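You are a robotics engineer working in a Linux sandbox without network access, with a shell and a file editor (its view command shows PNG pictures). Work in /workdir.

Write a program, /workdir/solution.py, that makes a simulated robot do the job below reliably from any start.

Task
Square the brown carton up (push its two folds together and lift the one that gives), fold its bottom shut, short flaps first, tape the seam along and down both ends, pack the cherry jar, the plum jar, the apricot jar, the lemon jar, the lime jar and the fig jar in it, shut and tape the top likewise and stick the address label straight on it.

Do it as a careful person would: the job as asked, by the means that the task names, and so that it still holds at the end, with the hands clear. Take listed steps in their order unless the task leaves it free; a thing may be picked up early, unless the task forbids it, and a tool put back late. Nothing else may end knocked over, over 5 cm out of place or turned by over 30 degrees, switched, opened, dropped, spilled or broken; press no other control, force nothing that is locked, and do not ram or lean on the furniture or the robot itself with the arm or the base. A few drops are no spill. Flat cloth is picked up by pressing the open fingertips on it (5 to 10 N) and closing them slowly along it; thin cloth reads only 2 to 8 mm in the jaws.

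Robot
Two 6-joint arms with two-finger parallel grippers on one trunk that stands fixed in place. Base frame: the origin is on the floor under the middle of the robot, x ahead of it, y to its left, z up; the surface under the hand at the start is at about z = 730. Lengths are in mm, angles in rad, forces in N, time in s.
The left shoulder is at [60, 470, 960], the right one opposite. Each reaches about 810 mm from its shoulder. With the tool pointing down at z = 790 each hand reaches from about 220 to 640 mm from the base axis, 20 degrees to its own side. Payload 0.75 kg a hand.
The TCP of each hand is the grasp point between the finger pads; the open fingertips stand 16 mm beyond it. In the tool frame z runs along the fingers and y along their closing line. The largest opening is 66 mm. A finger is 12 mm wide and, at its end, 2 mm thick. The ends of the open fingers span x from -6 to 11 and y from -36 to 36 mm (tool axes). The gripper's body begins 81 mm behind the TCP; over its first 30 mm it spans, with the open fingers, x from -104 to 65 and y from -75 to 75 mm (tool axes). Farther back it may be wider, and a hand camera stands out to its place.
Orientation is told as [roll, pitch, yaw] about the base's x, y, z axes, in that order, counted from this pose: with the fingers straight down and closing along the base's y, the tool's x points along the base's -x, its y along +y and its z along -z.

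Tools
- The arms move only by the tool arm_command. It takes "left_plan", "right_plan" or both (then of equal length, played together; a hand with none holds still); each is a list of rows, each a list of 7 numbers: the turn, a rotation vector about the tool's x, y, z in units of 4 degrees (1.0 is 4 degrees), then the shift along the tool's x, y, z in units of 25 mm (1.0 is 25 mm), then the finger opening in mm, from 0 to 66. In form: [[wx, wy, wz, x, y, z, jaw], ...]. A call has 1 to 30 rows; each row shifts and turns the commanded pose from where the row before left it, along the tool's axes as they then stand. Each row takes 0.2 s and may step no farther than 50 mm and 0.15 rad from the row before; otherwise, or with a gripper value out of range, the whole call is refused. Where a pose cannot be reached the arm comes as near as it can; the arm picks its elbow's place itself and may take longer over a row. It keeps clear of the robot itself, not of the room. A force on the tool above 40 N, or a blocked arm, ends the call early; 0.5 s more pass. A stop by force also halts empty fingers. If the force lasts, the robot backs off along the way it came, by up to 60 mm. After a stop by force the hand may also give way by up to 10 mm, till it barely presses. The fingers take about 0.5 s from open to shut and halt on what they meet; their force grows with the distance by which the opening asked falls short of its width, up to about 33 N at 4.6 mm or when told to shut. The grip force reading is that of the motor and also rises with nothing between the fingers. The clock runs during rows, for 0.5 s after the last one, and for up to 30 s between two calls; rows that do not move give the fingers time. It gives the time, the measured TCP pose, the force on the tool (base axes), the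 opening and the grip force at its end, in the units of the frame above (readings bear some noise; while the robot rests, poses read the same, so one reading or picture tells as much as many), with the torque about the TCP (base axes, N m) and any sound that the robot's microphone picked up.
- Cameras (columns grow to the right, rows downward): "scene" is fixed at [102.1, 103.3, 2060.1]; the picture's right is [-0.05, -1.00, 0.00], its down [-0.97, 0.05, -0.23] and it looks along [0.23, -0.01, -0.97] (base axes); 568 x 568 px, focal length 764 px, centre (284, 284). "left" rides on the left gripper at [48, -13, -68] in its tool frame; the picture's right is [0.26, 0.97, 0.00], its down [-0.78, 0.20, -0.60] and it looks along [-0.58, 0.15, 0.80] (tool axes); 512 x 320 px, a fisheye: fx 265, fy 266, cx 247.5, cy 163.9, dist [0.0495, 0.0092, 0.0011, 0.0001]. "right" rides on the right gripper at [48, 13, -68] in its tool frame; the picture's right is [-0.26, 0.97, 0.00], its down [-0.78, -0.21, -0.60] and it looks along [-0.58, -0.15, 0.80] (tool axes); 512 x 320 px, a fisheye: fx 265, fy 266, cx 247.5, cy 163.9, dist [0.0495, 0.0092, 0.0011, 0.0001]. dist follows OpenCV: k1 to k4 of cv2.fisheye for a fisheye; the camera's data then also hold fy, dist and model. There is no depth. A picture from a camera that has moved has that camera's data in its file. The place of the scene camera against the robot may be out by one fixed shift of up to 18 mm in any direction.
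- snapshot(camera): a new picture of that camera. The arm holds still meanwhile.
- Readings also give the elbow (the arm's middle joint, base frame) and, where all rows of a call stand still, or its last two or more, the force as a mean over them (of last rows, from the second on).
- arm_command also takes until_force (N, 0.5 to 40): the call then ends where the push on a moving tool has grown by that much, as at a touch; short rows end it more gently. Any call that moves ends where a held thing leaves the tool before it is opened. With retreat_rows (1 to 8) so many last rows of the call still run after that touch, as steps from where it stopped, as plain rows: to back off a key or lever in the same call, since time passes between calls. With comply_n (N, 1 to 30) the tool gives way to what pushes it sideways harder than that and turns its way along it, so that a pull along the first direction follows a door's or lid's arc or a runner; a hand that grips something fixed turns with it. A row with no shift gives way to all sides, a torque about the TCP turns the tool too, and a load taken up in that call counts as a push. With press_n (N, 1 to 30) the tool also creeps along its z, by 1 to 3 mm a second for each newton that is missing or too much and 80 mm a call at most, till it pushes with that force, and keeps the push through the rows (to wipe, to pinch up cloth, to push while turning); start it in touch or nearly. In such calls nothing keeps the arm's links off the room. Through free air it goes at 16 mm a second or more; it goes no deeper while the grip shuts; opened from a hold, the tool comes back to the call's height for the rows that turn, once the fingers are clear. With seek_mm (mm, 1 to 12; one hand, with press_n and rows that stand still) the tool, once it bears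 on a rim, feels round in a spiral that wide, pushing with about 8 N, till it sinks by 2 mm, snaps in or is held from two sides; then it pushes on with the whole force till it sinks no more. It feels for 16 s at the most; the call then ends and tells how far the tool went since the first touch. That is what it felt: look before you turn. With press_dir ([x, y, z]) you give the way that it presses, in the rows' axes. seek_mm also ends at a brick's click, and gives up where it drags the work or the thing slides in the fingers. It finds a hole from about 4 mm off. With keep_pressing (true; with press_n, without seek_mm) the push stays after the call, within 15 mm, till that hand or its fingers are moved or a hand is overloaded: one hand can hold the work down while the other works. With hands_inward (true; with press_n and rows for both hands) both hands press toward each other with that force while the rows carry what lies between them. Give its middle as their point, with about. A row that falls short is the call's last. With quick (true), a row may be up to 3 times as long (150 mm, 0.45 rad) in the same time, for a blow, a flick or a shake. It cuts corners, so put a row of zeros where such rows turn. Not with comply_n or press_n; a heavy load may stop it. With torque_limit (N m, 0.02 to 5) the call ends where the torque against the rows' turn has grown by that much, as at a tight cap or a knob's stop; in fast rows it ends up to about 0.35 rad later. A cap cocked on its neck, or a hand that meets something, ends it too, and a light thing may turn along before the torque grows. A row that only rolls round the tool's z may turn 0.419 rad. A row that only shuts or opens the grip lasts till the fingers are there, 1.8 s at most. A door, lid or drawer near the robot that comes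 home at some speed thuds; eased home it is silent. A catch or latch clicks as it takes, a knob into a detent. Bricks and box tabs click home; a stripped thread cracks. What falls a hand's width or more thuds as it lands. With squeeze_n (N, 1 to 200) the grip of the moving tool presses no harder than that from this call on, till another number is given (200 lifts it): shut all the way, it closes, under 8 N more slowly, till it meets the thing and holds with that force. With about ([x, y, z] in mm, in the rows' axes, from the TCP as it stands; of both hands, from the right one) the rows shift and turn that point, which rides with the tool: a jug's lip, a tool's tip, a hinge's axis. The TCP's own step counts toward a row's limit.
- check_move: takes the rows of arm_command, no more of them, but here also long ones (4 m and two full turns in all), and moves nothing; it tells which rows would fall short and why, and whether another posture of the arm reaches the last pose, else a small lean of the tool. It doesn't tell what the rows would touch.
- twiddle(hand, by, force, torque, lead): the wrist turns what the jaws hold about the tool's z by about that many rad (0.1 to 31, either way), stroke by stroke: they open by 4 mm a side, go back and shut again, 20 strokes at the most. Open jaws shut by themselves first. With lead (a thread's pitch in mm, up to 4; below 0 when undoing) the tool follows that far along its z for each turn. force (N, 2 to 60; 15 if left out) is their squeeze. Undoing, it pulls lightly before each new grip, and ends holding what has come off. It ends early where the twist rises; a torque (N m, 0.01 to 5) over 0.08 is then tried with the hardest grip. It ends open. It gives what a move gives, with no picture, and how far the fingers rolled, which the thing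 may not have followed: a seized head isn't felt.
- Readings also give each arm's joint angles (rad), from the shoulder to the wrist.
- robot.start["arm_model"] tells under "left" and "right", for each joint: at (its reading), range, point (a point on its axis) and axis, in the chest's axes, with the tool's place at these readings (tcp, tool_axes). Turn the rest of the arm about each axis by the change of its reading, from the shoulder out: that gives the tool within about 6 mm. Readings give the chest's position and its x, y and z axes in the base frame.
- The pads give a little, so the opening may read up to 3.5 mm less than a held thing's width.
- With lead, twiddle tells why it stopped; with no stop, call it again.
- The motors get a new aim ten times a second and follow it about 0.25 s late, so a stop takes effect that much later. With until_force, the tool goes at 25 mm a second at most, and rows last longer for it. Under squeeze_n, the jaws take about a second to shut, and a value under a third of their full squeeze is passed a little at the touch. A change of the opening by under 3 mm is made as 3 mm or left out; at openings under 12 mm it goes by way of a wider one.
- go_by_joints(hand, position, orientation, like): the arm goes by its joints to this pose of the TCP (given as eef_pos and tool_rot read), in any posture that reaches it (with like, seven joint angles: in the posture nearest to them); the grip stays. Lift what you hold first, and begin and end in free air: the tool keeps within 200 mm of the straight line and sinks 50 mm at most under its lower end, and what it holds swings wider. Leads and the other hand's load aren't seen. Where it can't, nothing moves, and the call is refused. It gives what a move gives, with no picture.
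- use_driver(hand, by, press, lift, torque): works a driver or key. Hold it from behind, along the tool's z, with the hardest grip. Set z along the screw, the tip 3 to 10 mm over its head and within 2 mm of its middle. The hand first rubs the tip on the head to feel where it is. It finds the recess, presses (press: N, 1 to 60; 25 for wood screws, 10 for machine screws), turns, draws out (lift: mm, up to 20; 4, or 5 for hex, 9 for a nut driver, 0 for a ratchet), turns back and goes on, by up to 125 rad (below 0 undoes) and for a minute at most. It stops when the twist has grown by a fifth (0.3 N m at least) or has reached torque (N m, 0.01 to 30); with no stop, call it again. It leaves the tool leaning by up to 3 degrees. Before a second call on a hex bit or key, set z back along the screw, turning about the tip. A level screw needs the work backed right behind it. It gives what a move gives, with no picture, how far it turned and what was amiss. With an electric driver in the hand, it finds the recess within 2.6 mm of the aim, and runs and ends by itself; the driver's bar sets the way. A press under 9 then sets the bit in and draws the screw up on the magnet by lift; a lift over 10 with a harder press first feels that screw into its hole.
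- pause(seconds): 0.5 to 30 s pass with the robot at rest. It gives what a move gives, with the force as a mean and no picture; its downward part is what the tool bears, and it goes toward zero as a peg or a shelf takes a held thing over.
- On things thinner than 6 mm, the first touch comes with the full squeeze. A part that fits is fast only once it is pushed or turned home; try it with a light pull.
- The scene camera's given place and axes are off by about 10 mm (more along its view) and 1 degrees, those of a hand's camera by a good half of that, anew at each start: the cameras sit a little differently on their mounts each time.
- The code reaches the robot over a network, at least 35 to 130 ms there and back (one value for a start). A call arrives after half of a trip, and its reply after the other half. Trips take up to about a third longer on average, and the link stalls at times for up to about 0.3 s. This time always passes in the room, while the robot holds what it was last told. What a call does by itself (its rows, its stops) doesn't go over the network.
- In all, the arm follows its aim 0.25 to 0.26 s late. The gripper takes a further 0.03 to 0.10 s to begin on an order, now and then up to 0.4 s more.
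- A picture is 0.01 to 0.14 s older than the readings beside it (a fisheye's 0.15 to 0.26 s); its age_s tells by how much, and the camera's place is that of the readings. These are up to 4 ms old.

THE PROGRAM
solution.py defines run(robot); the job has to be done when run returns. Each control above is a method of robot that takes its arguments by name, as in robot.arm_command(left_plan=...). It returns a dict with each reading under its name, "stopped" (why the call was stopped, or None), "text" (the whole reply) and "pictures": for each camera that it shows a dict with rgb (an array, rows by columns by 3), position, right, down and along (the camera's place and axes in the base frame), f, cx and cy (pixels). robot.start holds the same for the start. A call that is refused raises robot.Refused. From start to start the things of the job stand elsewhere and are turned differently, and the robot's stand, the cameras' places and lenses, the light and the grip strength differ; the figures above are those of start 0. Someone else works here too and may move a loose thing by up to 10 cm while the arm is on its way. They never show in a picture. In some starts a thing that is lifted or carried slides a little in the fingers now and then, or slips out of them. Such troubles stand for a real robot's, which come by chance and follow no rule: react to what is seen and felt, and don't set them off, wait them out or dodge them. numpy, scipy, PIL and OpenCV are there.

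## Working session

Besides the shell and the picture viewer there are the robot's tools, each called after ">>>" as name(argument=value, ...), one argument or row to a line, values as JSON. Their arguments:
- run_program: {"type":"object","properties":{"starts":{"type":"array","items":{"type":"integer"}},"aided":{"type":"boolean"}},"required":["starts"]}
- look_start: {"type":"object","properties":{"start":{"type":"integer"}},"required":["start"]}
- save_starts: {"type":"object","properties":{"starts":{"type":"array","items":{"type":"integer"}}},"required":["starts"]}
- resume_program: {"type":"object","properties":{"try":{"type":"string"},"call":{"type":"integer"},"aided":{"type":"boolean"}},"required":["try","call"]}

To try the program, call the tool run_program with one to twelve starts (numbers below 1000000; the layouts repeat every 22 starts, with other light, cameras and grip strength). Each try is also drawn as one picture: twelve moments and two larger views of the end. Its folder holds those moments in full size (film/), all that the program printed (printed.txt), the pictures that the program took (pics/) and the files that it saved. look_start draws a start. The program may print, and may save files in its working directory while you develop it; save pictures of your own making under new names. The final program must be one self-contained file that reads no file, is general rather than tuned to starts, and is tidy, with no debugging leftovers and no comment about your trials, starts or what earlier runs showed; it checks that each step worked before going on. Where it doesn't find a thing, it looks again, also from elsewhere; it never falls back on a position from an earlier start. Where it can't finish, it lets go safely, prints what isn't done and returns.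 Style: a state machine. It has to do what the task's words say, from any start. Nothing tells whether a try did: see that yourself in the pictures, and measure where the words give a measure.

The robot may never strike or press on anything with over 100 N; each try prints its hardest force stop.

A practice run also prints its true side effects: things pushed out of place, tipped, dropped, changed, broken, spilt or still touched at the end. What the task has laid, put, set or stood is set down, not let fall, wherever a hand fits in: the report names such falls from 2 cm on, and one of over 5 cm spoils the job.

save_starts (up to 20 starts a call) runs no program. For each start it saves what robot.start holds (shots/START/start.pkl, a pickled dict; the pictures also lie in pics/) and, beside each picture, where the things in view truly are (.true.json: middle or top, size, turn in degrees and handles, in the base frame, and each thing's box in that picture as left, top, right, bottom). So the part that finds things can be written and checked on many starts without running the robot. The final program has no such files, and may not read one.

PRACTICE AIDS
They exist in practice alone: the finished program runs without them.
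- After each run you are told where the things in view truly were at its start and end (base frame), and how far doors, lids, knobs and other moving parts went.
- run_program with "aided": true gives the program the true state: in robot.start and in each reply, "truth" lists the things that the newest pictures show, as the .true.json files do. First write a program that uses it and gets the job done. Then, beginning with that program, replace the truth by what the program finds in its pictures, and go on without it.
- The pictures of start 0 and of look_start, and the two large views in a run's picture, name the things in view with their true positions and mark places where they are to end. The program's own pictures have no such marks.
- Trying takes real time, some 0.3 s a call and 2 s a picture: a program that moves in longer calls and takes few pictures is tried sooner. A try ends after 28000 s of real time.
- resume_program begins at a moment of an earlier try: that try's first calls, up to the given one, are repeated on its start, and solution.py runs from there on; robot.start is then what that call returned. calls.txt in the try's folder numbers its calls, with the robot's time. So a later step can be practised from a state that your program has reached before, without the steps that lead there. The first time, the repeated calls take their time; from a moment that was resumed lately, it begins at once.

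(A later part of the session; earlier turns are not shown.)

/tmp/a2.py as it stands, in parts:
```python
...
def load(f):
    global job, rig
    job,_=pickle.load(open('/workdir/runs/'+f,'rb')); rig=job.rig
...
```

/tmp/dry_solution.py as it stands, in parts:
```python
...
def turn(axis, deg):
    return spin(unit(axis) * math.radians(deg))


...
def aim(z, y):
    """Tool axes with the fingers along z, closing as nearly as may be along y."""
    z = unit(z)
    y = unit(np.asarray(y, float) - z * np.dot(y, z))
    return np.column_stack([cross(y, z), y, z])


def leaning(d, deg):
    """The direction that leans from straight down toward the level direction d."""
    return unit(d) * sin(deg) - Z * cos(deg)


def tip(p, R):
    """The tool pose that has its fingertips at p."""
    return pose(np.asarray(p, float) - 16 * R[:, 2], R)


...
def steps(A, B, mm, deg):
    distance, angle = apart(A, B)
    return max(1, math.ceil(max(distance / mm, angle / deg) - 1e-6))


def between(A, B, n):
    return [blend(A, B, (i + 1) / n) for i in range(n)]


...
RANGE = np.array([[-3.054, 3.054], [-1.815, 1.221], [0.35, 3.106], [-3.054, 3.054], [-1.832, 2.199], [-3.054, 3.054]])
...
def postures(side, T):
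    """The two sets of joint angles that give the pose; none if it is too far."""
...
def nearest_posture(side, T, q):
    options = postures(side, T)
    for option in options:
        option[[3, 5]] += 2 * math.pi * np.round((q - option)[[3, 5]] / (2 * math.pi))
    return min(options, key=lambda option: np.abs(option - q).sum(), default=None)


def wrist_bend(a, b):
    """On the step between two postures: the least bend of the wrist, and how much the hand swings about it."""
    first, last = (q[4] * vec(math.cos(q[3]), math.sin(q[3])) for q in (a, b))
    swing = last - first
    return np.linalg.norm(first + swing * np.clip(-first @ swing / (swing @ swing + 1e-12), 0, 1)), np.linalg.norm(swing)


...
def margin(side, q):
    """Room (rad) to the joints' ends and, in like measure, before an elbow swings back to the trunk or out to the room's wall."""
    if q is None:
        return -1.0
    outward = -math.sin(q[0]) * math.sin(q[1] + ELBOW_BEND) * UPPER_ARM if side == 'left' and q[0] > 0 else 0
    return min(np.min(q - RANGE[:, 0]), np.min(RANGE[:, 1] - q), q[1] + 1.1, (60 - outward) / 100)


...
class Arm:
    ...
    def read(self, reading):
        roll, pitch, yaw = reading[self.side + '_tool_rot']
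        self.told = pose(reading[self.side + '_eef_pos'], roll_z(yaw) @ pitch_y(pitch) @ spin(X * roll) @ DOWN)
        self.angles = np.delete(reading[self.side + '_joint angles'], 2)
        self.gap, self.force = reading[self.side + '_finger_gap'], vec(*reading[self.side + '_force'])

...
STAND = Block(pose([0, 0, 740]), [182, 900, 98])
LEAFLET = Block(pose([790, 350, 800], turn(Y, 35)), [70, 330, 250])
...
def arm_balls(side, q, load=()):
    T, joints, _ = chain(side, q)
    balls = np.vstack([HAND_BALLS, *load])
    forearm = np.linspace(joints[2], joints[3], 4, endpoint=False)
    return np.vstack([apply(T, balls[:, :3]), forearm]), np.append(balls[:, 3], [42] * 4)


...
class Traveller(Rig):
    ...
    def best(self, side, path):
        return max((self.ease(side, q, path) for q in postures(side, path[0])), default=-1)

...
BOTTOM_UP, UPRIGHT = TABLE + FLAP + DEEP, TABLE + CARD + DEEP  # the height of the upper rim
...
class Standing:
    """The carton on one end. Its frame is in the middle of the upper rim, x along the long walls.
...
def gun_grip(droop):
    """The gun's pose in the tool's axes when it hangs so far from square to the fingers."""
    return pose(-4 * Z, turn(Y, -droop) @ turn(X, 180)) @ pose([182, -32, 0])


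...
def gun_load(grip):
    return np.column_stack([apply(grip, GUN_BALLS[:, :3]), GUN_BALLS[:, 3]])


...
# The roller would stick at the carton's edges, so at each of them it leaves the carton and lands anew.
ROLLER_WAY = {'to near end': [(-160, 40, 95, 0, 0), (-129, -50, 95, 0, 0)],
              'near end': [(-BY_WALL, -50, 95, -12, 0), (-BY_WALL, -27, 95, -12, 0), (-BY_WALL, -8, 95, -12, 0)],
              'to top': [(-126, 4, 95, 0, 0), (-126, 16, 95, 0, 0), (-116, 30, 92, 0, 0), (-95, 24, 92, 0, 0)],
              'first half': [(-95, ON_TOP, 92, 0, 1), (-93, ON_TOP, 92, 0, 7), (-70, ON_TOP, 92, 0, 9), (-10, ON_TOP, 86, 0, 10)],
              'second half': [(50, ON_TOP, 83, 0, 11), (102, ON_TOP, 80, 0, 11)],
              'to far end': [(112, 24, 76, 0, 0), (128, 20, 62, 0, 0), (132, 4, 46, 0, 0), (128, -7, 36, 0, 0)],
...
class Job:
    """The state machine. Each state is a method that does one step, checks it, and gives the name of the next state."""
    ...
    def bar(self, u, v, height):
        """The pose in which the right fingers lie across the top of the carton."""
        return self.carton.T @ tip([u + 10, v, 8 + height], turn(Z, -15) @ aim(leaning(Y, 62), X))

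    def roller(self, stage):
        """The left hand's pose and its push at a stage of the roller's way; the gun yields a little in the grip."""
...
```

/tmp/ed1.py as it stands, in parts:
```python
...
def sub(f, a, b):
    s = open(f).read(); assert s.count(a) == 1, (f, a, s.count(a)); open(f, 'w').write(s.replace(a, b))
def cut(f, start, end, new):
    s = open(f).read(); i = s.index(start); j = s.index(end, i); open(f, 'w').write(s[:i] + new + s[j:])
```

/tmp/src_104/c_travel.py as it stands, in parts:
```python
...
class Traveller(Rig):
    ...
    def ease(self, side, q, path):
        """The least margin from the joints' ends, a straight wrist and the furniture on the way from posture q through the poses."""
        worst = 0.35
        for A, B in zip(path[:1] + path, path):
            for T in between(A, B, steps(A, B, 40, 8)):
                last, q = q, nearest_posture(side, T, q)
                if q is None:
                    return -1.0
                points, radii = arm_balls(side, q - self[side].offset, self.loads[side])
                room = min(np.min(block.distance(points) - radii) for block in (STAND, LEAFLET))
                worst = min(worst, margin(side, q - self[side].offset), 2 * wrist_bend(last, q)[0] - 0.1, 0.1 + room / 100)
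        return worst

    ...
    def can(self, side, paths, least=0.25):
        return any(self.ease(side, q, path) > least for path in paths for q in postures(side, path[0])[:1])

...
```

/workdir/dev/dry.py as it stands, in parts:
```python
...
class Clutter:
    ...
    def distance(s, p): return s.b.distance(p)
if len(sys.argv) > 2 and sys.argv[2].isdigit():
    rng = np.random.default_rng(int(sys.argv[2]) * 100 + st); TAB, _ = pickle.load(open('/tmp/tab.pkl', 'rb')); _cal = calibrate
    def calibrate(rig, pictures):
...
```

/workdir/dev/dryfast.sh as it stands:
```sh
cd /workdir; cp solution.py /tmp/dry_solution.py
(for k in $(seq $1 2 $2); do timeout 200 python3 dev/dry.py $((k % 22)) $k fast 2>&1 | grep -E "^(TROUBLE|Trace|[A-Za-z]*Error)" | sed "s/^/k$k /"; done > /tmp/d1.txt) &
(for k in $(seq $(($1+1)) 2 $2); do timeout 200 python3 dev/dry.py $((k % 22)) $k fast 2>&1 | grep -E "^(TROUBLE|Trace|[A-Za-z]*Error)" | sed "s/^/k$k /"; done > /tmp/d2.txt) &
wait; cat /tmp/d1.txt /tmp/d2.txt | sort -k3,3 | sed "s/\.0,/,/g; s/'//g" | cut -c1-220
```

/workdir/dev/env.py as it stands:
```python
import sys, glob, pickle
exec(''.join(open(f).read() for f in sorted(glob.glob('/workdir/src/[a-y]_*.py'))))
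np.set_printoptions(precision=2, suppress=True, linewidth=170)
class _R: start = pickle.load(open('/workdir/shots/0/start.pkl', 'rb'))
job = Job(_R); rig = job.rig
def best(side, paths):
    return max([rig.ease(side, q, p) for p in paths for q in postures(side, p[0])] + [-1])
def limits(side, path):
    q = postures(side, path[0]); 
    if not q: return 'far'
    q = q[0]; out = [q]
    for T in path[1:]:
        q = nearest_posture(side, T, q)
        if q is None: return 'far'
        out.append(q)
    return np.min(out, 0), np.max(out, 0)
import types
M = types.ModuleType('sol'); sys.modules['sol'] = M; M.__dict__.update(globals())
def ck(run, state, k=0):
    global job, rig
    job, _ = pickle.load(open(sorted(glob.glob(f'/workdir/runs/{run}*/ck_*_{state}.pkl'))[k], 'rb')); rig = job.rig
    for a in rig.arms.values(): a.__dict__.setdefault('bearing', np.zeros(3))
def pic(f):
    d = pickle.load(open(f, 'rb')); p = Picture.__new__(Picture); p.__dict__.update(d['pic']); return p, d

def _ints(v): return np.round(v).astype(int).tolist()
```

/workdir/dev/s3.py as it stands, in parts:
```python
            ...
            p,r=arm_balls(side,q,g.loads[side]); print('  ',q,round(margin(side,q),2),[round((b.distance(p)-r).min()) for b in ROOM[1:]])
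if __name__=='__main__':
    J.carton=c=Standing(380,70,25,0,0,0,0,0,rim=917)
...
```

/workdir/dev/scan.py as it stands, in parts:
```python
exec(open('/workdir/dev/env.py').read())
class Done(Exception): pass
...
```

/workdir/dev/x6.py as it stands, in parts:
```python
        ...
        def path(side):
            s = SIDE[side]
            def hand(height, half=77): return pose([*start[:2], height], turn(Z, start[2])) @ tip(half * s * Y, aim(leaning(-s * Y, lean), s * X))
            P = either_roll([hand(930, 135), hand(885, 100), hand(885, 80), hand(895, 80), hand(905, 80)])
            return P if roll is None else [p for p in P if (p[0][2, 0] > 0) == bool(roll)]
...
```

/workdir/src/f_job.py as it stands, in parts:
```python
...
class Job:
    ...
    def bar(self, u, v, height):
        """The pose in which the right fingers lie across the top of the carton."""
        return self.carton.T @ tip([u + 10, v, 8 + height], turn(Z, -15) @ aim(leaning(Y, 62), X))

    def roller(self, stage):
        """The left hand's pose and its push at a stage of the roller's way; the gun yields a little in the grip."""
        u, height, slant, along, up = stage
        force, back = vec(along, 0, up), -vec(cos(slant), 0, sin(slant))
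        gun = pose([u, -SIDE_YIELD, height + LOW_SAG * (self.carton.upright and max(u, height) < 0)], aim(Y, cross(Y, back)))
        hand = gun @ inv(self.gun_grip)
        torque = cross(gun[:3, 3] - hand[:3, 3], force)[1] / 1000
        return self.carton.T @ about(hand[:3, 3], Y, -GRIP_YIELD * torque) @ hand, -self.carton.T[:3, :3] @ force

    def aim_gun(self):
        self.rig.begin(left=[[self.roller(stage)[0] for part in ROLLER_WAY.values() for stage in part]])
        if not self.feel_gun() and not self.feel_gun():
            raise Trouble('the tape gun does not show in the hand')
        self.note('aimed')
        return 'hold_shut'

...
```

```bash
cd /workdir; cat > /tmp/k6.py <<'EOF'
exec(open('dev/env.py').read()); Job.lay=None
ck('104_start134','aim_gun',-1)
def detail(side, path):
    res=[]
    for q in postures(side, path[0]):
        worst=(9,'')
        for n,(A,B) in enumerate(zip(path[:1]+path, path)):
          for T in between(A,B,steps(A,B,40,8)):
            last, q = q, nearest_posture(side, T, q) if q is not None else None
            if q is None: worst=min(worst,(-1,f'far@{n}')); break
            qq = q - rig[side].offset
            pts, rad = arm_balls(side, qq, rig.loads[side])
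            rooms = [np.min(b.distance(pts) - rad) for b in (STAND, LEAFLET)]
            m = np.minimum(qq - RANGE[:,0], RANGE[:,1]-qq)
            worst=min(worst,(m.min(),f'j{m.argmin()}={qq[m.argmin()]:.2f}@{n}'),(margin(side,qq)+1e-6,f'margin@{n}'),(2*wrist_bend(last,q)[0]-0.1,f'wrist@{n}'),(0.1+rooms[0]/100,f'stand@{n}'),(0.1+rooms[1]/100,f'leaflet@{n}'))
        res.append(worst)
    w=max(res, default=(-1,'none')); return f'{w[0]:.2f}:{w[1]}'
if __name__=='__main__':
  for droop in (38,45,55):
    job.gun_grip=gun_grip(droop); rig.loads['left']=gun_load(job.gun_grip)
    for rim, places in ((UPRIGHT,[(364,34,39),(359,41,37),(353,41,32),(352,33,40),(373,8,34),(380,45,43)]),(BOTTOM_UP,[(341,42,37),(336,41,36),(344,50,47),(325,33,33),(351,49,41)])):
      for off3 in (0,-5):
        rig['left'].offset=np.radians([0,0,0,off3,0,0]); out=[]
        for p in places:
            job.carton=Standing(*p,0,87,50,87,50,rim=rim)
            out.append(f"{p} "+detail('left',[job.roller(s)[0] for part in ROLLER_WAY.values() for s in part]))
        print(droop, rim, off3, ' | '.join(out).replace(', ',','))
  rig['right'].offset=np.zeros(6)
  for rim in (UPRIGHT,BOTTOM_UP):
    out=[]
    for p in [(364,34,39),(379,43,43),(366,53,44),(384,38,45),(382,57,41),(394,45,42),(341,42,37),(351,49,41)]:
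        job.carton=Standing(*p,0,87,50,87,50,rim=rim)
        out.append(f"{p} "+detail('right',[job.bar(50, 38, 85), job.bar(50, 38, 55), job.bar(50, 24, 0)])+' '+detail('right',[job.bar(50, 24, 18), job.bar(50, -50, 18), job.bar(0, -50, 0), job.bar(0,-50,70)]))
    print(rim, ' | '.join(out).replace(', ',','))
EOF
timeout 300 python3 /tmp/k6.py
```

```text
38 845.0 0 (364,34,39) 0.21:stand@1 | (359,41,37) 0.18:stand@1 | (353,41,32) 0.14:stand@1 | (352,33,40) 0.17:stand@1 | (373,8,34) 0.21:stand@1 | (380,45,43) 0.36:stand@1
38 845.0 -5 (364,34,39) 0.12:stand@1 | (359,41,37) 0.09:stand@1 | (353,41,32) -0.05:stand@1 | (352,33,40) 0.06:stand@1 | (373,8,34) 0.13:stand@1 | (380,45,43) 0.24:stand@1
38 917.0 0 (341,42,37) 0.42:stand@1 | (336,41,36) 0.38:stand@1 | (344,50,47) 0.57:stand@1 | (325,33,33) 0.29:stand@1 | (351,49,41) 0.54:stand@1
38 917.0 -5 (341,42,37) 0.21:stand@1 | (336,41,36) 0.16:stand@1 | (344,50,47) 0.33:stand@1 | (325,33,33) 0.06:stand@1 | (351,49,41) 0.32:stand@1
45 845.0 0 (364,34,39) 0.21:stand@1 | (359,41,37) 0.18:stand@1 | (353,41,32) 0.14:stand@1 | (352,33,40) 0.17:stand@1 | (373,8,34) 0.21:stand@1 | (380,45,43) 0.36:stand@1
45 845.0 -5 (364,34,39) 0.12:stand@1 | (359,41,37) 0.06:stand@1 | (353,41,32) -0.08:stand@1 | (352,33,40) 0.04:stand@1 | (373,8,34) 0.12:stand@1 | (380,45,43) 0.23:stand@1
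45 917.0 0 (341,42,37) 0.42:stand@1 | (336,41,36) 0.38:stand@1 | (344,50,47) 0.41:j2=0.76@0 | (325,33,33) 0.29:stand@1 | (351,49,41) 0.54:stand@1
45 917.0 -5 (341,42,37) 0.19:stand@1 | (336,41,36) 0.14:stand@1 | (344,50,47) 0.32:stand@1 | (325,33,33) 0.05:stand@1 | (351,49,41) 0.31:stand@1
55 845.0 0 (364,34,39) 0.21:stand@1 | (359,41,37) 0.18:stand@1 | (353,41,32) 0.14:stand@1 | (352,33,40) 0.17:stand@1 | (373,8,34) 0.05:j2=0.40@18 | (380,45,43) 0.36:stand@1
55 845.0 -5 (364,34,39) 0.11:stand@1 | (359,41,37) 0.02:stand@1 | (353,41,32) -0.11:stand@1 | (352,33,40) 0.00:stand@1 | (373,8,34) 0.05:j2=0.40@18 | (380,45,43) 0.22:stand@1
55 917.0 0 (341,42,37) 0.40:j2=0.75@0 | (336,41,36) 0.38:stand@1 | (344,50,47) -1.00:none | (325,33,33) 0.29:stand@1 | (351,49,41) 0.28:j2=0.63@0
55 917.0 -5 (341,42,37) 0.18:stand@1 | (336,41,36) 0.13:stand@1 | (344,50,47) -1.00:none | (325,33,33) 0.04:stand@1 | (351,49,41) 0.28:j2=0.63@0
845.0 (364,34,39) 0.20:j1=1.02@2 0.23:j1=0.99@0 | (379,43,43) 0.04:j1=1.18@2 0.02:j1=1.20@1 | (366,53,44) 0.03:j1=1.19@2 0.03:j1=1.20@1 | (384,38,45) -0.02:j1=1.24@2 -1.00:far@1 | (382,57,41) -1.00:none -0.01:j1=1.23@1 | (394,45,42) -1.00:none -1.00:far@1 | (341,42,37) 0.27:j1=0.95@2 0.30:j1=0.92@0 | (351,49,41) 0.17:j1=1.05@2 0.20:j1=1.02@0
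917.0 (364,34,39) 0.31:j1=0.91@2 0.33:j1=0.89@0 | (379,43,43) -1.00:none -0.02:j2=0.33@1 | (366,53,44) -1.00:none 0.00:j2=0.35@1 | (384,38,45) -1.00:none -1.00:far@1 | (382,57,41) -1.00:none -1.00:far@1 | (394,45,42) -1.00:none -1.00:none | (341,42,37) 0.38:j1=0.84@2 0.41:j1=0.81@0 | (351,49,41) 0.26:j2=0.61@0 0.29:j1=0.93@0
```

```bash
cd /workdir; cat > /tmp/k7.py <<'EOF'
__name__='x'
exec(open('/tmp/k6.py').read())
rig['right'].offset=np.zeros(6)
def bar(u,v,h,lean,head): return job.carton.T @ tip([u + 10, v, 8 + h], turn(Z, head) @ aim(leaning(Y, lean), X))
for du,lean,head in [(0,62,-15),(0,55,-15),(0,70,-15),(0,62,-20),(0,62,-25),(-15,62,-15),(0,68,-22)]:
    out=[]
    for p in [(364,34,39),(379,43,43),(366,53,44),(384,38,45),(382,57,41),(394,45,42)]:
        job.carton=Standing(*p,0,87,50,87,50,rim=UPRIGHT); b=lambda u,v,h: bar(u+du,v,h,lean,head)
        out.append(detail('right',[b(50, 38, 85), b(50, 38, 55), b(50, 24, 0)])+' '+detail('right',[b(50, 24, 18), b(50, -50, 18), b(0, -50, 0), b(0,-50,70)]))
    print(du,lean,head, ' | '.join(out).replace(', ',','))
TAB,_=pickle.load(open('/tmp/tab.pkl','rb'))
for key in (('hold_shut',1,845.0),('hold_shut',0,917.0)):
    es=[]
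    for v in TAB[key]:
        job.carton=Standing(*v,rim=key[2]); es.append(min(rig.best('right',[job.bar(50, 38, 85), job.bar(50, 38, 55), job.bar(50, 24, 0)]), rig.best('right',[job.bar(50, 24, 18), job.bar(50, -50, 18)])))
    print(key, np.sort(es)[:12], np.round(np.array(TAB[key])[np.argsort(es)[:5],:3]).tolist())
EOF
timeout 300 python3 /tmp/k7.py
```

```text
0 62 -15 0.20:j1=1.02@2 0.23:j1=0.99@0 | 0.04:j1=1.18@2 0.02:j1=1.20@1 | 0.03:j1=1.19@2 0.03:j1=1.20@1 | -0.02:j1=1.24@2 -1.00:far@1 | -1.00:none -0.01:j1=1.23@1 | -1.00:none -1.00:far@1
0 55 -15 0.22:j1=1.00@2 0.25:j1=0.98@0 | -1.00:none 0.02:j1=1.20@1 | -1.00:none 0.03:j1=1.19@1 | -1.00:none -1.00:far@1 | -1.00:none -0.06:j2=0.29@0 | -1.00:none -1.00:none
0 70 -15 0.17:j1=1.06@2 0.20:j1=1.03@1 | 0.01:j1=1.21@2 -0.01:j1=1.23@1 | 0.01:j1=1.22@2 -0.01:j1=1.23@1 | -0.05:j1=1.27@2 -1.00:far@1 | -0.04:j1=1.26@2 -0.03:j1=1.25@1 | -0.09:j1=1.31@2 -1.00:far@1
0 62 -20 0.27:j1=0.96@2 0.30:j1=0.92@0 | 0.14:j1=1.08@2 0.15:j1=1.08@1 | 0.14:j1=1.08@2 0.15:j1=1.07@1 | 0.11:j1=1.11@2 0.08:j1=1.14@1 | 0.10:j1=1.12@2 0.13:j1=1.09@1 | 0.08:j1=1.14@2 0.08:j1=1.14@1
0 62 -25 0.32:j1=0.90@2 0.35:j1=0.87@0 | 0.21:j1=1.01@2 0.23:j1=0.99@1 | 0.21:j1=1.01@2 0.23:j1=0.99@1 | 0.19:j1=1.03@2 0.18:j1=1.04@1 | 0.18:j1=1.04@2 0.21:j1=1.01@0 | 0.17:j1=1.05@2 0.18:j1=1.04@1
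-15 62 -15 0.26:j1=0.96@2 0.30:j1=0.92@0 | 0.14:j1=1.09@2 0.14:j1=1.08@1 | 0.13:j1=1.09@2 0.14:j1=1.08@1 | 0.10:j1=1.12@2 0.07:j1=1.15@1 | 0.10:j1=1.12@2 0.12:j1=1.10@1 | 0.08:j1=1.14@2 0.07:j1=1.15@1
0 68 -22 0.26:j1=0.96@2 0.30:j1=0.92@0 | 0.15:j1=1.07@2 0.16:j1=1.06@1 | 0.15:j1=1.07@2 0.16:j1=1.06@1 | 0.12:j1=1.10@2 0.11:j1=1.11@1 | 0.12:j1=1.10@2 0.15:j1=1.07@1 | 0.10:j1=1.12@2 0.11:j1=1.11@1
('hold_shut', 1, 845.0) [0.07 0.09 0.11 0.13 0.13 0.16 0.17 0.17 0.18 0.19 0.2  0.21] [[378.0, 41.0, 42.0], [383.0, 38.0, 40.0], [374.0, 37.0, 42.0], [361.0, 45.0, 42.0], [373.0, 28.0, 43.0]]
('hold_shut', 0, 917.0) [0.31 0.32 0.33 0.34 0.34 0.34 0.34 0.35 0.35 0.35 0.35 0.35] [[343.0, 49.0, 41.0], [349.0, 46.0, 39.0], [349.0, 41.0, 39.0], [347.0, 43.0, 39.0], [351.0, 38.0, 39.0]]
```

```bash
cd /workdir; cat > /tmp/e6.py <<'EOF'
exec(open('/tmp/ed1.py').read())
J='/workdir/src/f_job.py'; T='/workdir/src/c_travel.py'
sub(T, "arm_balls(side, q - self[side].offset, self.loads[side])", "arm_balls(side, q - self[side].offset)")
cut(J, '''        """The pose in which the right fingers lie across''', '    def roller(self, stage):', '''        """The pose in which the right fingers lie across the top of the carton; more askew where the arm would be short of reach."""
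        for askew in (15, 19, 23):
            R = turn(Z, -askew) @ aim(leaning(Y, 62), X)
            if self.rig.can('right', [[self.carton.T @ tip(far, R) for far in ([60, 38, 93], [60, 24, 8], [60, -50, 26])]], 0.08):
                break
        return self.carton.T @ tip([u + 10, v, 8 + height], R)

''')
EOF
python3 /tmp/e6.py; python3 dev/mk.py troubles=0; timeout 560 sh dev/dryfast.sh 1 200
```

```text
k103 TROUBLE aim_gun the left hand has no way to work at [ 196.  -88. 1060.] [2148, 908, 846] [369.  28.  32.  -0.] {left: [1, 0, -0, 1, -0, 1.0], right: [1, -0, 0, 8, 0, -0.0]}
k145 TROUBLE aim_gun the left hand has no way to work at [ 204. -107. 1132.] [2148, 908, 846] [350.  39.  43.  -2.] {left: [2, 0, -1, 2, 2, 4.0], right: [-1, 0, 0, -8, 1, 2.0]}
k157 TROUBLE aim_gun the left hand has no way to work at [ 205. -113. 1060.] [2148, 908, 846] [373.   8.  34.   0.] {left: [-1, -1, -1, 0, 2, 3.0], right: [0, -0, 0, 8, 0, -1.0]}
k165 TROUBLE aim_gun the left hand has no way to work at [ 176.  -83. 1132.] [2148, 908, 846] [350.  30.  31.  -3.] {left: [-2, 0, -1, 1, -1, -2.0], right: [1, 0, -1, -4, -2, -4.0]}
k169 TROUBLE aim_gun the left hand has no way to work at [ 204. -117. 1132.] [2148, 908, 846] [347.  34.  45.   5.] {left: [1, -0, -0, 1, 1, 2.0], right: [2, -0, -0, 0, -1, 1.0]}
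k187 TROUBLE aim_gun the left hand has no way to work at [ 185. -111. 1132.] [2148, 908, 846] [336.  32.  42.  -1.] {left: [-2, 0, 0, -3, 1, 2.0], right: [0, 0, 1, 1, -0, 0.0]}
k199 TROUBLE aim_gun the left hand has no way to work at [ 198. -113. 1132.] [2148, 908, 846] [343.  36.  44.   1.] {left: [-2, -0, 0, 3, -1, -0.0], right: [-1, 0, 1, -3, -1, -1.0]}
k59 TROUBLE aim_gun the left hand has no way to work at [ 194. -107. 1132.] [2148, 908, 846] [348.  32.  40.   2.] {left: [2, -0, -0, 2, -1, 4.0], right: [0, -0, -1, -3, -1, 6.0]}
k65 TROUBLE aim_gun the left hand has no way to work at [ 216.  -99. 1132.] [2148, 908, 846] [360.  51.  45.  -1.] {left: [-2, 1, 0, 3, -2, 1.0], right: [-3, -1, 0, -3, -1, 1.0]}
k73 TROUBLE aim_gun the left hand has no way to work at [ 206. -105. 1132.] [2148, 908, 846] [344.  50.  47.  -1.] {left: [-0, -0, -0, -4, 0, 3.0], right: [-1, 0, -0, 3, 0, 2.0]}
k95 TROUBLE aim_gun the left hand has no way to work at [ 188. -115. 1132.] [2148, 908, 846] [343.  24.  40.   1.] {left: [1, 0, -0, 1, 2, 1.0], right: [-0, 0, 0, 1, 0, 5.0]}
k185 TROUBLE fold_over the left hand has no way to work at [437.  59. 959.] [2015, 908, 846] [372.  28.  33.  -1.] {left: [1, -0, 0, 0, -2, 5.0], right: [1, 0, 0, -4, 0, -2.0]}
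k137 TROUBLE spread the left hand has no way to work at [312.  51. 968.] [2327, 908, 846] [346.   9.  37.   1.] {left: [0, 0, 1, -7, 3, 2.0], right: [1, -0, 0, 1, -1, 3.0]}
```

```bash
cd /workdir; sed -i "s/'to near end': \[(-160, 40, 95, 0, 0)/'to near end': [(-153, 36, 91, 0, 0)/" src/e_gun.py; python3 dev/mk.py troubles=8; cp solution.py /tmp/dry_solution.py; timeout 100 python3 dev/dry.py 21 1 | tail -2;  timeout 100 python3 dev/dry.py 3 | tail -2
```

```text
The carton is packed, taped and labelled.
start 21: check_label t=1208 jar moves 13 slides 2 cpu 20 {'square': (-18, 81)}
The carton is packed, taped and labelled.
start 3: check_label t=1119 jar moves 10 slides 2 cpu 8 {'square': (-20, 90)}
```

>>> run_program(
  starts=[131,135,143,144,145,146,147,148,149,150,151,152],
  aided=true,
)

```text
start 131: the program ran to its end; ended at 1107 s after 718 calls; force stops 0; side effects: none; picture: runs/105_start131/film.png
truly, at the start (base frame, mm): cherry jar middle [667.0, 265.0, 753.0], turned 72.0 degrees; brown carton inside top [401.0, 392.0, 808.0], turned -74.0 degrees; plum jar middle [319.0, -48.0, 753.0], turned -109.0 degrees; apricot jar middle [450.0, 71.0, 753.0], turned -41.0 degrees; lemon jar middle [429.0, -90.0, 753.0], turned -21.0 degrees; lime jar middle [531.0, 67.0, 753.0], turned -178.0 degrees; fig jar middle [526.0, -95.0, 753.0], turned 76.0 degrees; address label middle [639.0, 68.0, 805.0], turned -109.0 degrees; brown carton left bottom flap middle [354.0, 411.0, 738.0], turned to 0.0 degrees (shut 90.0, open 0.0); brown carton left wall middle [441.0, 435.0, 738.0], turned to 2.0 degrees (shut 90.0, open 0.0); brown carton front bottom flap middle [359.0, 380.0, 732.0], turned to 0.0 degrees (shut 90.0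, open 0.0); brown carton left top flap middle [528.0, 459.0, 738.0], turned to 0.0 degrees (shut 90.0, open 0.0); brown carton back bottom flap middle [399.0, 236.0, 741.0], turned to 0.0 degrees (shut 90.0, open 0.0); brown carton front top flap middle [539.0, 431.0, 732.0], turned to 0.0 degrees (shut 90.0, open 0.0); brown carton back wall middle [489.0, 261.0, 741.0], turned to 178.0 degrees (shut 90.0, open 0.0); brown carton right bottom flap middle [411.0, 208.0, 734.0], turned to -0.0 degrees (shut 90.0, open 0.0)
truly, at the end (base frame, mm): brown carton middle [294.0, 60.0, 787.0], turned 39.0 degrees; cherry jar middle [677.0, 345.0, 753.0], turned 73.0 degrees; brown carton inside top [343.0, 1.0, 738.0], turned 39.0 degrees; plum jar middle [429.0, -98.0, 753.0], turned -124.0 degrees; apricot jar middle [323.0, 16.0, 757.0], turned 83.0 degrees; lemon jar middle [281.0, -15.0, 760.0], turned 95.0 degrees; lime jar middle [372.0, 55.0, 760.0], turned 8.0 degrees; fig jar middle [409.0, 17.0, 760.0], turned 10.0 degrees; address label middle [639.0, 68.0, 805.0], turned -109.0 degrees; thyme name plate middle [330.0, -360.0, 754.0], turned -90.0 degrees; chives name plate middle [330.0, -285.0, 754.0], turned -90.0 degrees; brown carton front top flap middle [279.0, 79.0, 872.0], turned to -39.8 degrees (shut 90.0, open 0.0); basil name plate middle [330.0, -435.0, 754.0], turned -90.0 degrees; brown carton left top flap middle [240.0, -84.0, 866.0], turned to -44.4 degrees (shut 90.0, open 0.0); label rack middle [330.0, -360.0, 738.0], turned -90.0 degrees; dipstick middle [330.0, -525.0, 770.0], turned -90.0 degrees
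truly, parts that move: brown carton left bottom flap turns from 90 (shut) to 0 (open) degrees: 0 at the start, 0 to 138 on the way, 89.7 at the end; brown carton left wall turns from 90 (shut) to 0 (open) degrees: 2 at the start, 2 to 135 on the way, 89.8 at the end; brown carton front bottom flap turns from 90 (shut) to 0 (open) degrees: 0 at the start, -3.1 to 90.4 on the way, 90 at the end; brown carton left top flap turns from 90 (shut) to 0 (open) degrees: 0 at the start, -88.5 to 0 on the way, -44.4 at the end; brown carton back bottom flap turns from 90 (shut) to 0 (open) degrees: 0 at the start, -10.6 to 90.4 on the way, 90 at the end; brown carton front top flap turns from 90 (shut) to 0 (open) degrees: 0 at the start, -80.6 to 1.4 on the way, -39.8 at the end; brown carton back wall turns from 90 (shut) to 0 (open) degrees: 178 at the start, 45 to 178 on the way, 90.2 at the end; brown carton right bottom flap turns from 90 (shut) to 0 (open) degrees: -0 at the start, -1.3 to 137.1 on the way, 89.7 at the end
pack: a move was cut short: stopped in row 6 (right hand): the held thing left the tool; the commanded pose is now the measured one
uncover: the cherry jar is out of reach
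uncover: the cherry jar is out of reach
uncover: the cherry jar is out of reach
uncover: the cherry jar is out of reach
Stopped at 'uncover'. Not done: pack the cherry jar, pack the plum jar, tape the top, stick the label on

start 135: the program ran to its end; ended at 997 s after 651 calls; force stops 0; side effects: pc lime was dropped, not set down; lime jar was let fall 18 cm into its place; picture: runs/105_start135/film.png
truly, at the start (base frame, mm): cherry jar middle [279.0, 0.0, 753.0], turned -156.0 degrees; brown carton inside top [398.0, 341.0, 808.0], turned -103.0 degrees; plum jar middle [321.0, -181.0, 753.0], turned 152.0 degrees; apricot jar middle [592.0, 182.0, 753.0], turned 25.0 degrees; lemon jar middle [371.0, -8.0, 753.0], turned 23.0 degrees; lime jar middle [478.0, 18.0, 753.0], turned -12.0 degrees; fig jar middle [509.0, -189.0, 753.0], turned 67.0 degrees; address label middle [626.0, -112.0, 805.0], turned -71.0 degrees; brown carton back wall middle [413.0, 184.0, 741.0], turned to 178.0 degrees (shut 90.0, open 0.0); brown carton back bottom flap middle [322.0, 205.0, 741.0], turned to 0.0 degrees (shut 90.0, open 0.0); brown carton right wall middle [406.0, 154.0, 734.0], turned to 2.0 degrees (shut 90.0, open 0.0); brown carton right bottom flap middle [319.0, 174.0, 734.0], turned to -0.0 degrees (shut 90.0, open 0.0); brown carton back top flap middle [505.0, 163.0, 741.0], turned to 0.0 degrees (shut 90.0, open 0.0); brown carton front bottom flap middle [355.0, 351.0, 732.0], turned to 0.0 degrees (shut 90.0, open 0.0); brown carton right top flap middle [494.0, 135.0, 734.0], turned to -0.0 degrees (shut 90.0, open 0.0); brown carton left wall middle [453.0, 359.0, 738.0], turned to 2.0 degrees (shut 90.0, open 0.0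)
truly, at the end (base frame, mm): brown carton middle [293.0, 68.0, 787.0], turned 40.0 degrees; cherry jar middle [338.0, 5.0, 756.0], turned -128.0 degrees; brown carton inside top [342.0, 9.0, 738.0], turned 40.0 degrees; plum jar middle [344.0, 58.0, 768.0], turned 112.0 degrees; apricot jar middle [608.0, 255.0, 753.0], turned 25.0 degrees; lemon jar middle [414.0, 32.0, 760.0], turned -76.0 degrees; lime jar middle [381.0, -19.0, 758.0], turned -136.0 degrees; fig jar middle [275.0, -7.0, 760.0], turned 120.0 degrees; address label middle [626.0, -112.0, 805.0], turned -71.0 degrees; chives name plate middle [280.0, -385.0, 754.0], turned -90.0 degrees; growing cup middle [295.0, -285.0, 752.0], turned -90.0 degrees; brown carton front top flap middle [277.0, 88.0, 872.0], turned to -41.1 degrees (shut 90.0, open 0.0); brown carton left top flap middle [240.0, -76.0, 866.0], turned to -44.3 degrees (shut 90.0, open 0.0); thyme name plate middle [280.0, -460.0, 754.0], turned -90.0 degrees; growing cup middle [385.0, -285.0, 752.0], turned -90.0 degrees; label rack middle [280.0, -460.0, 738.0], turned -90.0 degrees
truly, parts that move: brown carton back wall turns from 90 (shut) to 0 (open) degrees: 178 at the start, 45 to 178 on the way, 90.3 at the end; brown carton back bottom flap turns from 90 (shut) to 0 (open) degrees: 0 at the start, -9.3 to 90.3 on the way, 90 at the end; brown carton right wall turns from 90 (shut) to 0 (open) degrees: 2 at the start, 2 to 135 on the way, 89.7 at the end; brown carton right bottom flap turns from 90 (shut) to 0 (open) degrees: -0 at the start, -1.3 to 135.5 on the way, 89.7 at the end; brown carton back top flap turns from 90 (shut) to 0 (open) degrees: 0 at the start, -107.1 to 1.9 on the way, -63.5 at the end; brown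 carton front bottom flap turns from 90 (shut) to 0 (open) degrees: 0 at the start, -1.5 to 90.3 on the way, 90 at the end; brown carton right top flap turns from 90 (shut) to 0 (open) degrees: -0 at the start, -90.4 to 0.6 on the way, -45.4 at the end; brown carton left wall turns from 90 (shut) to 0 (open) degrees: 2 at the start, 2 to 135 on the way, 89.7 at the end
draw_near: the right fingers have shut on nothing
uncover: the apricot jar is out of reach
uncover: the apricot jar is out of reach
uncover: the apricot jar is out of reach
uncover: the apricot jar is out of reach
Stopped at 'uncover'. Not done: pack the apricot jar, tape the top, stick the label on

start 143: the program ran to its end; ended at 1261 s after 801 calls; force stops 0; side effects: none; picture: runs/105_start143/film.png
truly, at the start (base frame, mm): cherry jar middle [319.0, -229.0, 753.0], turned -160.0 degrees; brown carton inside top [385.0, 246.0, 808.0], turned -107.0 degrees; plum jar middle [434.0, -59.0, 753.0], turned -48.0 degrees; apricot jar middle [450.0, -246.0, 753.0], turned 56.0 degrees; lemon jar middle [351.0, -125.0, 753.0], turned 82.0 degrees; lime jar middle [520.0, -129.0, 753.0], turned 166.0 degrees; fig jar middle [620.0, 127.0, 753.0], turned 95.0 degrees; address label middle [625.0, -188.0, 805.0], turned -87.0 degrees; growing cup middle [345.0, -335.0, 752.0], turned -90.0 degrees; growing cup middle [435.0, -335.0, 752.0], turned -90.0 degrees; growing cup middle [525.0, -335.0, 752.0], turned -90.0 degrees; brown carton back bottom flap middle [298.0, 116.0, 741.0], turned to 0.0 degrees (shut 90.0, open 0.0); brown carton back wall middle [387.0, 88.0, 741.0], turned to 178.0 degrees (shut 90.0, open 0.0); brown carton right bottom flap middle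 [292.0, 86.0, 734.0], turned to -0.0 degrees (shut 90.0, open 0.0); brown carton right wall middle [378.0, 59.0, 734.0], turned to 2.0 degrees (shut 90.0, open 0.0); brown carton front bottom flap middle [343.0, 259.0, 732.0], turned to 0.0 degrees (shut 90.0, open 0.0)
truly, at the end (base frame, mm): brown carton middle [317.0, 108.0, 787.0], turned 41.0 degrees; address label middle [388.0, 24.0, 845.0], turned -51.0 degrees; growing cup middle [345.0, -335.0, 752.0], turned -90.0 degrees; chives name plate middle [330.0, -435.0, 754.0], turned -90.0 degrees; growing cup middle [435.0, -335.0, 752.0], turned -90.0 degrees; brown carton front top flap middle [342.0, 79.0, 843.0], turned to 90.2 degrees (shut 90.0, open 0.0); thyme name plate middle [330.0, -510.0, 754.0], turned -90.0 degrees; brown carton right top flap middle [420.0, 95.0, 839.0], turned to 90.0 degrees (shut 90.0, open 0.0); label rack middle [330.0, -510.0, 738.0], turned -90.0 degrees; brown carton right wall middle [449.0, 120.0, 787.0], turned to 89.8 degrees (shut 90.0, open 0.0); growing cup middle [525.0, -335.0, 752.0], turned -90.0 degrees; basil name plate middle [330.0, -585.0, 754.0], turned -90.0 degrees; brown carton left top flap middle [315.0, 5.0, 839.0], turned to 90.0 degrees (shut 90.0, open 0.0); brown carton back top flap middle [393.0, 21.0, 843.0], turned to 90.3 degrees (shut 90.0, open 0.0); planter trough middle [446.0, -540.0, 761.0], turned -90.0 degrees; brown carton left wall middle [286.0, -20.0, 787.0], turned to 89.8 degrees (shut 90.0, open 0.0)
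truly, parts that move: brown carton back bottom flap turns from 90 (shut) to 0 (open) degrees: 0 at the start, -7.8 to 90.3 on the way, 90 at the end; brown carton back wall turns from 90 (shut) to 0 (open) degrees: 178 at the start, 45 to 178 on the way, 90.2 at the end; brown carton right bottom flap turns from 90 (shut) to 0 (open) degrees: -0 at the start, -0 to 136.2 on the way, 89.7 at the end; brown carton right wall turns from 90 (shut) to 0 (open) degrees: 2 at the start, 2 to 135 on the way, 89.8 at the end; brown carton front bottom flap turns from 90 (shut) to 0 (open) degrees: 0 at the start, -1.5 to 90.4 on the way, 90 at the end; brown carton left bottom flap turns from 90 (shut) to 0 (open) degrees: 0 at the start, 0 to 138.1 on the way, 89.7 at the end; brown carton back top flap turns from 90 (shut) to 0 (open) degrees: 0 at the start, -84.2 to 90.3 on the way, 90.3 at the end; brown carton left wall turns from 90 (shut) to 0 (open) degrees: 2 at the start, 2 to 135 on the way, 89.8 at the end
The carton is packed, taped and labelled.

start 144: the program ran to its end; ended at 1301 s after 801 calls; force stops 0; side effects: none; picture: runs/105_start144/film.png
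truly, at the start (base frame, mm): cherry jar middle [289.0, -95.0, 753.0], turned -71.0 degrees; brown carton inside top [330.0, 270.0, 808.0], turned -90.0 degrees; plum jar middle [324.0, -228.0, 753.0], turned -83.0 degrees; apricot jar middle [552.0, 14.0, 753.0], turned 120.0 degrees; lemon jar middle [362.0, -156.0, 753.0], turned 167.0 degrees; lime jar middle [571.0, 153.0, 753.0], turned -119.0 degrees; fig jar middle [569.0, -225.0, 753.0], turned -146.0 degrees; address label middle [610.0, -110.0, 805.0], turned -90.0 degrees; growing cup middle [295.0, -335.0, 752.0], turned -90.0 degrees; growing cup middle [385.0, -335.0, 752.0], turned -90.0 degrees; brown carton back bottom flap middle [286.0, 120.0, 741.0], turned to 0.0 degrees (shut 90.0, open 0.0); brown carton right bottom flap middle [290.0, 90.0, 734.0], turned to -0.0 degrees (shut 90.0, open 0.0); brown carton back wall middle [380.0, 120.0, 741.0], turned to 178.0 degrees (shut 90.0, open 0.0); brown carton right wall middle [380.0, 90.0, 734.0], turned to 2.0 degrees (shut 90.0, open 0.0); growing cup middle [475.0, -335.0, 752.0], turned -90.0 degrees; brown carton front bottom flap middle [286.0, 270.0, 732.0], turned to 0.0 degrees (shut 90.0, open 0.0)
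truly, at the end (base frame, mm): brown carton middle [323.0, 87.0, 787.0], turned 47.0 degrees; address label middle [408.0, 10.0, 845.0], turned -45.0 degrees; growing cup middle [295.0, -335.0, 752.0], turned -90.0 degrees; chives name plate middle [280.0, -435.0, 754.0], turned -90.0 degrees; growing cup middle [385.0, -335.0, 752.0], turned -90.0 degrees; thyme name plate middle [280.0, -510.0, 754.0], turned -90.0 degrees; growing cup middle [475.0, -335.0, 752.0], turned -90.0 degrees; brown carton front top flap middle [351.0, 61.0, 843.0], turned to 90.2 degrees (shut 90.0, open 0.0); label rack middle [280.0, -510.0, 738.0], turned -90.0 degrees; brown carton right top flap middle [426.0, 85.0, 839.0], turned to 90.0 degrees (shut 90.0, open 0.0); red tape gun middle [430.0, 492.0, 759.0], turned 9.0 degrees; planter trough middle [396.0, -540.0, 761.0], turned -90.0 degrees; basil name plate middle [280.0, -585.0, 754.0], turned -90.0 degrees; brown carton left top flap middle [333.0, -16.0, 839.0], turned to 90.0 degrees (shut 90.0, open 0.0); brown carton right wall middle [453.0, 113.0, 787.0], turned to 89.8 degrees (shut 90.0, open 0.0); brown carton left wall middle [307.0, -44.0, 787.0], turned to 89.8 degrees (shut 90.0, open 0.0)
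truly, parts that move: brown carton back bottom flap turns from 90 (shut) to 0 (open) degrees: 0 at the start, -9.8 to 90.3 on the way, 90 at the end; brown carton right bottom flap turns from 90 (shut) to 0 (open) degrees: -0 at the start, -0 to 136.8 on the way, 89.7 at the end; brown carton back wall turns from 90 (shut) to 0 (open) degrees: 178 at the start, 45 to 178 on the way, 90.2 at the end; brown carton right wall turns from 90 (shut) to 0 (open) degrees: 2 at the start, 2 to 135 on the way, 89.8 at the end; brown carton front bottom flap turns from 90 (shut) to 0 (open) degrees: 0 at the start, -2.1 to 90.3 on the way, 90 at the end; brown carton left bottom flap turns from 90 (shut) to 0 (open) degrees: 0 at the start, -0.7 to 137.5 on the way, 89.7 at the end; brown carton left wall turns from 90 (shut) to 0 (open) degrees: 2 at the start, 2 to 135 on the way, 89.8 at the end; brown carton left top flap turns from 90 (shut) to 0 (open) degrees: 0 at the start, -86.3 to 133.8 on the way, 90 at the end
The carton is packed, taped and labelled.

start 145: the program ran to its end; ended at 1426 s after 892 calls; force stops 0; side effects: none; picture: runs/105_start145/film.png
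truly, at the start (base frame, mm): cherry jar middle [287.0, -93.0, 753.0], turned -127.0 degrees; brown carton inside top [240.0, 233.0, 808.0], turned -82.0 degrees; plum jar middle [339.0, -185.0, 753.0], turned -153.0 degrees; apricot jar middle [406.0, -69.0, 753.0], turned -2.0 degrees; lemon jar middle [579.0, 23.0, 753.0], turned -140.0 degrees; lime jar middle [488.0, -61.0, 753.0], turned -51.0 degrees; fig jar middle [452.0, -171.0, 753.0], turned 78.0 degrees; address label middle [634.0, -125.0, 805.0], turned -107.0 degrees; brown carton back wall middle [309.0, 91.0, 741.0], turned to 178.0 degrees (shut 90.0, open 0.0); brown carton back top flap middle [402.0, 104.0, 741.0], turned to 0.0 degrees (shut 90.0, open 0.0); brown carton right wall middle [313.0, 61.0, 734.0], turned to 2.0 degrees (shut 90.0, open 0.0); brown carton right top flap middle [402.0, 73.0, 734.0], turned to -0.0 degrees (shut 90.0, open 0.0); brown carton back bottom flap middle [216.0, 79.0, 741.0], turned to 0.0 degrees (shut 90.0, open 0.0); growing cup middle [385.0, -335.0, 752.0], turned -90.0 degrees; brown carton right bottom flap middle [224.0, 49.0, 734.0], turned to -0.0 degrees (shut 90.0, open 0.0); brown carton front top flap middle [382.0, 252.0, 732.0], turned to 0.0 degrees (shut 90.0, open 0.0)
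truly, at the end (base frame, mm): brown carton middle [323.0, 100.0, 787.0], turned 34.0 degrees; address label middle [384.0, 5.0, 845.0], turned -56.0 degrees; growing cup middle [295.0, -335.0, 752.0], turned -90.0 degrees; chives name plate middle [280.0, -435.0, 754.0], turned -90.0 degrees; growing cup middle [385.0, -335.0, 752.0], turned -90.0 degrees; thyme name plate middle [280.0, -510.0, 754.0], turned -90.0 degrees; brown carton front top flap middle [344.0, 68.0, 843.0], turned to 90.2 degrees (shut 90.0, open 0.0); label rack middle [280.0, -510.0, 738.0], turned -90.0 degrees; growing cup middle [475.0, -335.0, 752.0], turned -90.0 degrees; brown carton right top flap middle [423.0, 75.0, 839.0], turned to 90.0 degrees (shut 90.0, open 0.0); red tape gun middle [419.0, 502.0, 759.0], turned -5.0 degrees; basil name plate middle [280.0, -585.0, 754.0], turned -90.0 degrees; planter trough middle [396.0, -540.0, 761.0], turned -90.0 degrees; brown carton right wall middle [454.0, 96.0, 787.0], turned to 89.7 degrees (shut 90.0, open 0.0); brown carton left top flap middle [309.0, -2.0, 839.0], turned to 90.0 degrees (shut 90.0, open 0.0); brown carton back top flap middle [388.0, 5.0, 843.0], turned to 90.3 degrees (shut 90.0, open 0.0)
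truly, parts that move: brown carton back wall turns from 90 (shut) to 0 (open) degrees: 178 at the start, 45 to 178 on the way, 90.3 at the end; brown carton back top flap turns from 90 (shut) to 0 (open) degrees: 0 at the start, -79.9 to 90.3 on the way, 90.3 at the end; brown carton right wall turns from 90 (shut) to 0 (open) degrees: 2 at the start, 2 to 135 on the way, 89.7 at the end; brown carton right top flap turns from 90 (shut) to 0 (open) degrees: -0 at the start, -87.7 to 136 on the way, 90 at the end; brown carton back bottom flap turns from 90 (shut) to 0 (open) degrees: 0 at the start, -11.1 to 90.3 on the way, 90 at the end; brown carton right bottom flap turns from 90 (shut) to 0 (open) degrees: -0 at the start, -0 to 136.3 on the way, 89.7 at the end; brown carton front top flap turns from 90 (shut) to 0 (open) degrees: 0 at the start, -82.4 to 90.4 on the way, 90.2 at the end; brown carton left wall turns from 90 (shut) to 0 (open) degrees: 2 at the start, 2 to 135 on the way, 89.7 at the end
make_room: the lime jar is not in the hand
The carton is packed, taped and labelled.

start 146: the program ran to its end; ended at 1449 s after 904 calls; force stops 0; side effects: none; picture: runs/105_start146/film.png
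truly, at the start (base frame, mm): cherry jar middle [359.0, -1.0, 753.0], turned 149.0 degrees; brown carton inside top [431.0, 351.0, 808.0], turned -128.0 degrees; plum jar middle [496.0, -199.0, 753.0], turned 54.0 degrees; apricot jar middle [432.0, -75.0, 753.0], turned -180.0 degrees; lemon jar middle [354.0, -158.0, 753.0], turned -41.0 degrees; lime jar middle [453.0, 20.0, 753.0], turned -69.0 degrees; fig jar middle [531.0, -53.0, 753.0], turned -21.0 degrees; address label middle [640.0, -84.0, 805.0], turned -81.0 degrees; brown carton back wall middle [379.0, 202.0, 741.0], turned to 178.0 degrees (shut 90.0, open 0.0); brown carton right wall middle [360.0, 178.0, 734.0], turned to 2.0 degrees (shut 90.0, open 0.0); brown carton back top flap middle [453.0, 145.0, 741.0], turned to 0.0 degrees (shut 90.0, open 0.0); brown carton back bottom flap middle [304.0, 260.0, 741.0], turned to 0.0 degrees (shut 90.0, open 0.0); brown carton right top flap middle [431.0, 123.0, 734.0], turned to -0.0 degrees (shut 90.0, open 0.0); brown carton right bottom flap middle [289.0, 234.0, 734.0], turned to -0.0 degrees (shut 90.0, open 0.0); brown carton left wall middle [489.0, 344.0, 738.0], turned to 2.0 degrees (shut 90.0, open 0.0); brown carton front top flap middle [545.0, 263.0, 732.0], turned to 0.0 degrees (shut 90.0, open 0.0)
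truly, at the end (base frame, mm): brown carton middle [311.0, 98.0, 787.0], turned 38.0 degrees; address label middle [379.0, 11.0, 845.0], turned -53.0 degrees; chives name plate middle [280.0, -385.0, 754.0], turned -90.0 degrees; growing cup middle [295.0, -285.0, 752.0], turned -90.0 degrees; thyme name plate middle [280.0, -460.0, 754.0], turned -90.0 degrees; growing cup middle [385.0, -285.0, 752.0], turned -90.0 degrees; label rack middle [280.0, -460.0, 738.0], turned -90.0 degrees; brown carton front top flap middle [334.0, 68.0, 843.0], turned to 90.2 degrees (shut 90.0, open 0.0); basil name plate middle [280.0, -535.0, 754.0], turned -90.0 degrees; brown carton right top flap middle [412.0, 79.0, 839.0], turned to 90.0 degrees (shut 90.0, open 0.0); planter trough middle [396.0, -490.0, 761.0], turned -90.0 degrees; growing cup middle [475.0, -285.0, 752.0], turned -90.0 degrees; dipstick middle [280.0, -625.0, 770.0], turned -90.0 degrees; brown carton right wall middle [442.0, 102.0, 787.0], turned to 89.8 degrees (shut 90.0, open 0.0); brown carton left top flap middle [303.0, -5.0, 839.0], turned to 90.0 degrees (shut 90.0, open 0.0); brown carton back top flap middle [382.0, 7.0, 843.0], turned to 90.3 degrees (shut 90.0, open 0.0)
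truly, parts that move: brown carton back wall turns from 90 (shut) to 0 (open) degrees: 178 at the start, 45 to 178 on the way, 90.2 at the end; brown carton right wall turns from 90 (shut) to 0 (open) degrees: 2 at the start, 2 to 135 on the way, 89.8 at the end; brown carton back top flap turns from 90 (shut) to 0 (open) degrees: 0 at the start, -82.3 to 90.4 on the way, 90.3 at the end; brown carton back bottom flap turns from 90 (shut) to 0 (open) degrees: 0 at the start, -10.3 to 90.3 on the way, 90 at the end; brown carton right top flap turns from 90 (shut) to 0 (open) degrees: -0 at the start, -81.8 to 136.4 on the way, 90 at the end; brown carton right bottom flap turns from 90 (shut) to 0 (open) degrees: -0 at the start, -0 to 136.5 on the way, 89.7 at the end; brown carton left wall turns from 90 (shut) to 0 (open) degrees: 2 at the start, 2 to 135 on the way, 89.8 at the end; brown carton front top flap turns from 90 (shut) to 0 (open) degrees: 0 at the start, -85.5 to 90.4 on the way, 90.2 at the end
The carton is packed, taped and labelled.

start 147: the program ran to its end; ended at 1324 s after 808 calls; force stops 0; side effects: none; picture: runs/105_start147/film.png
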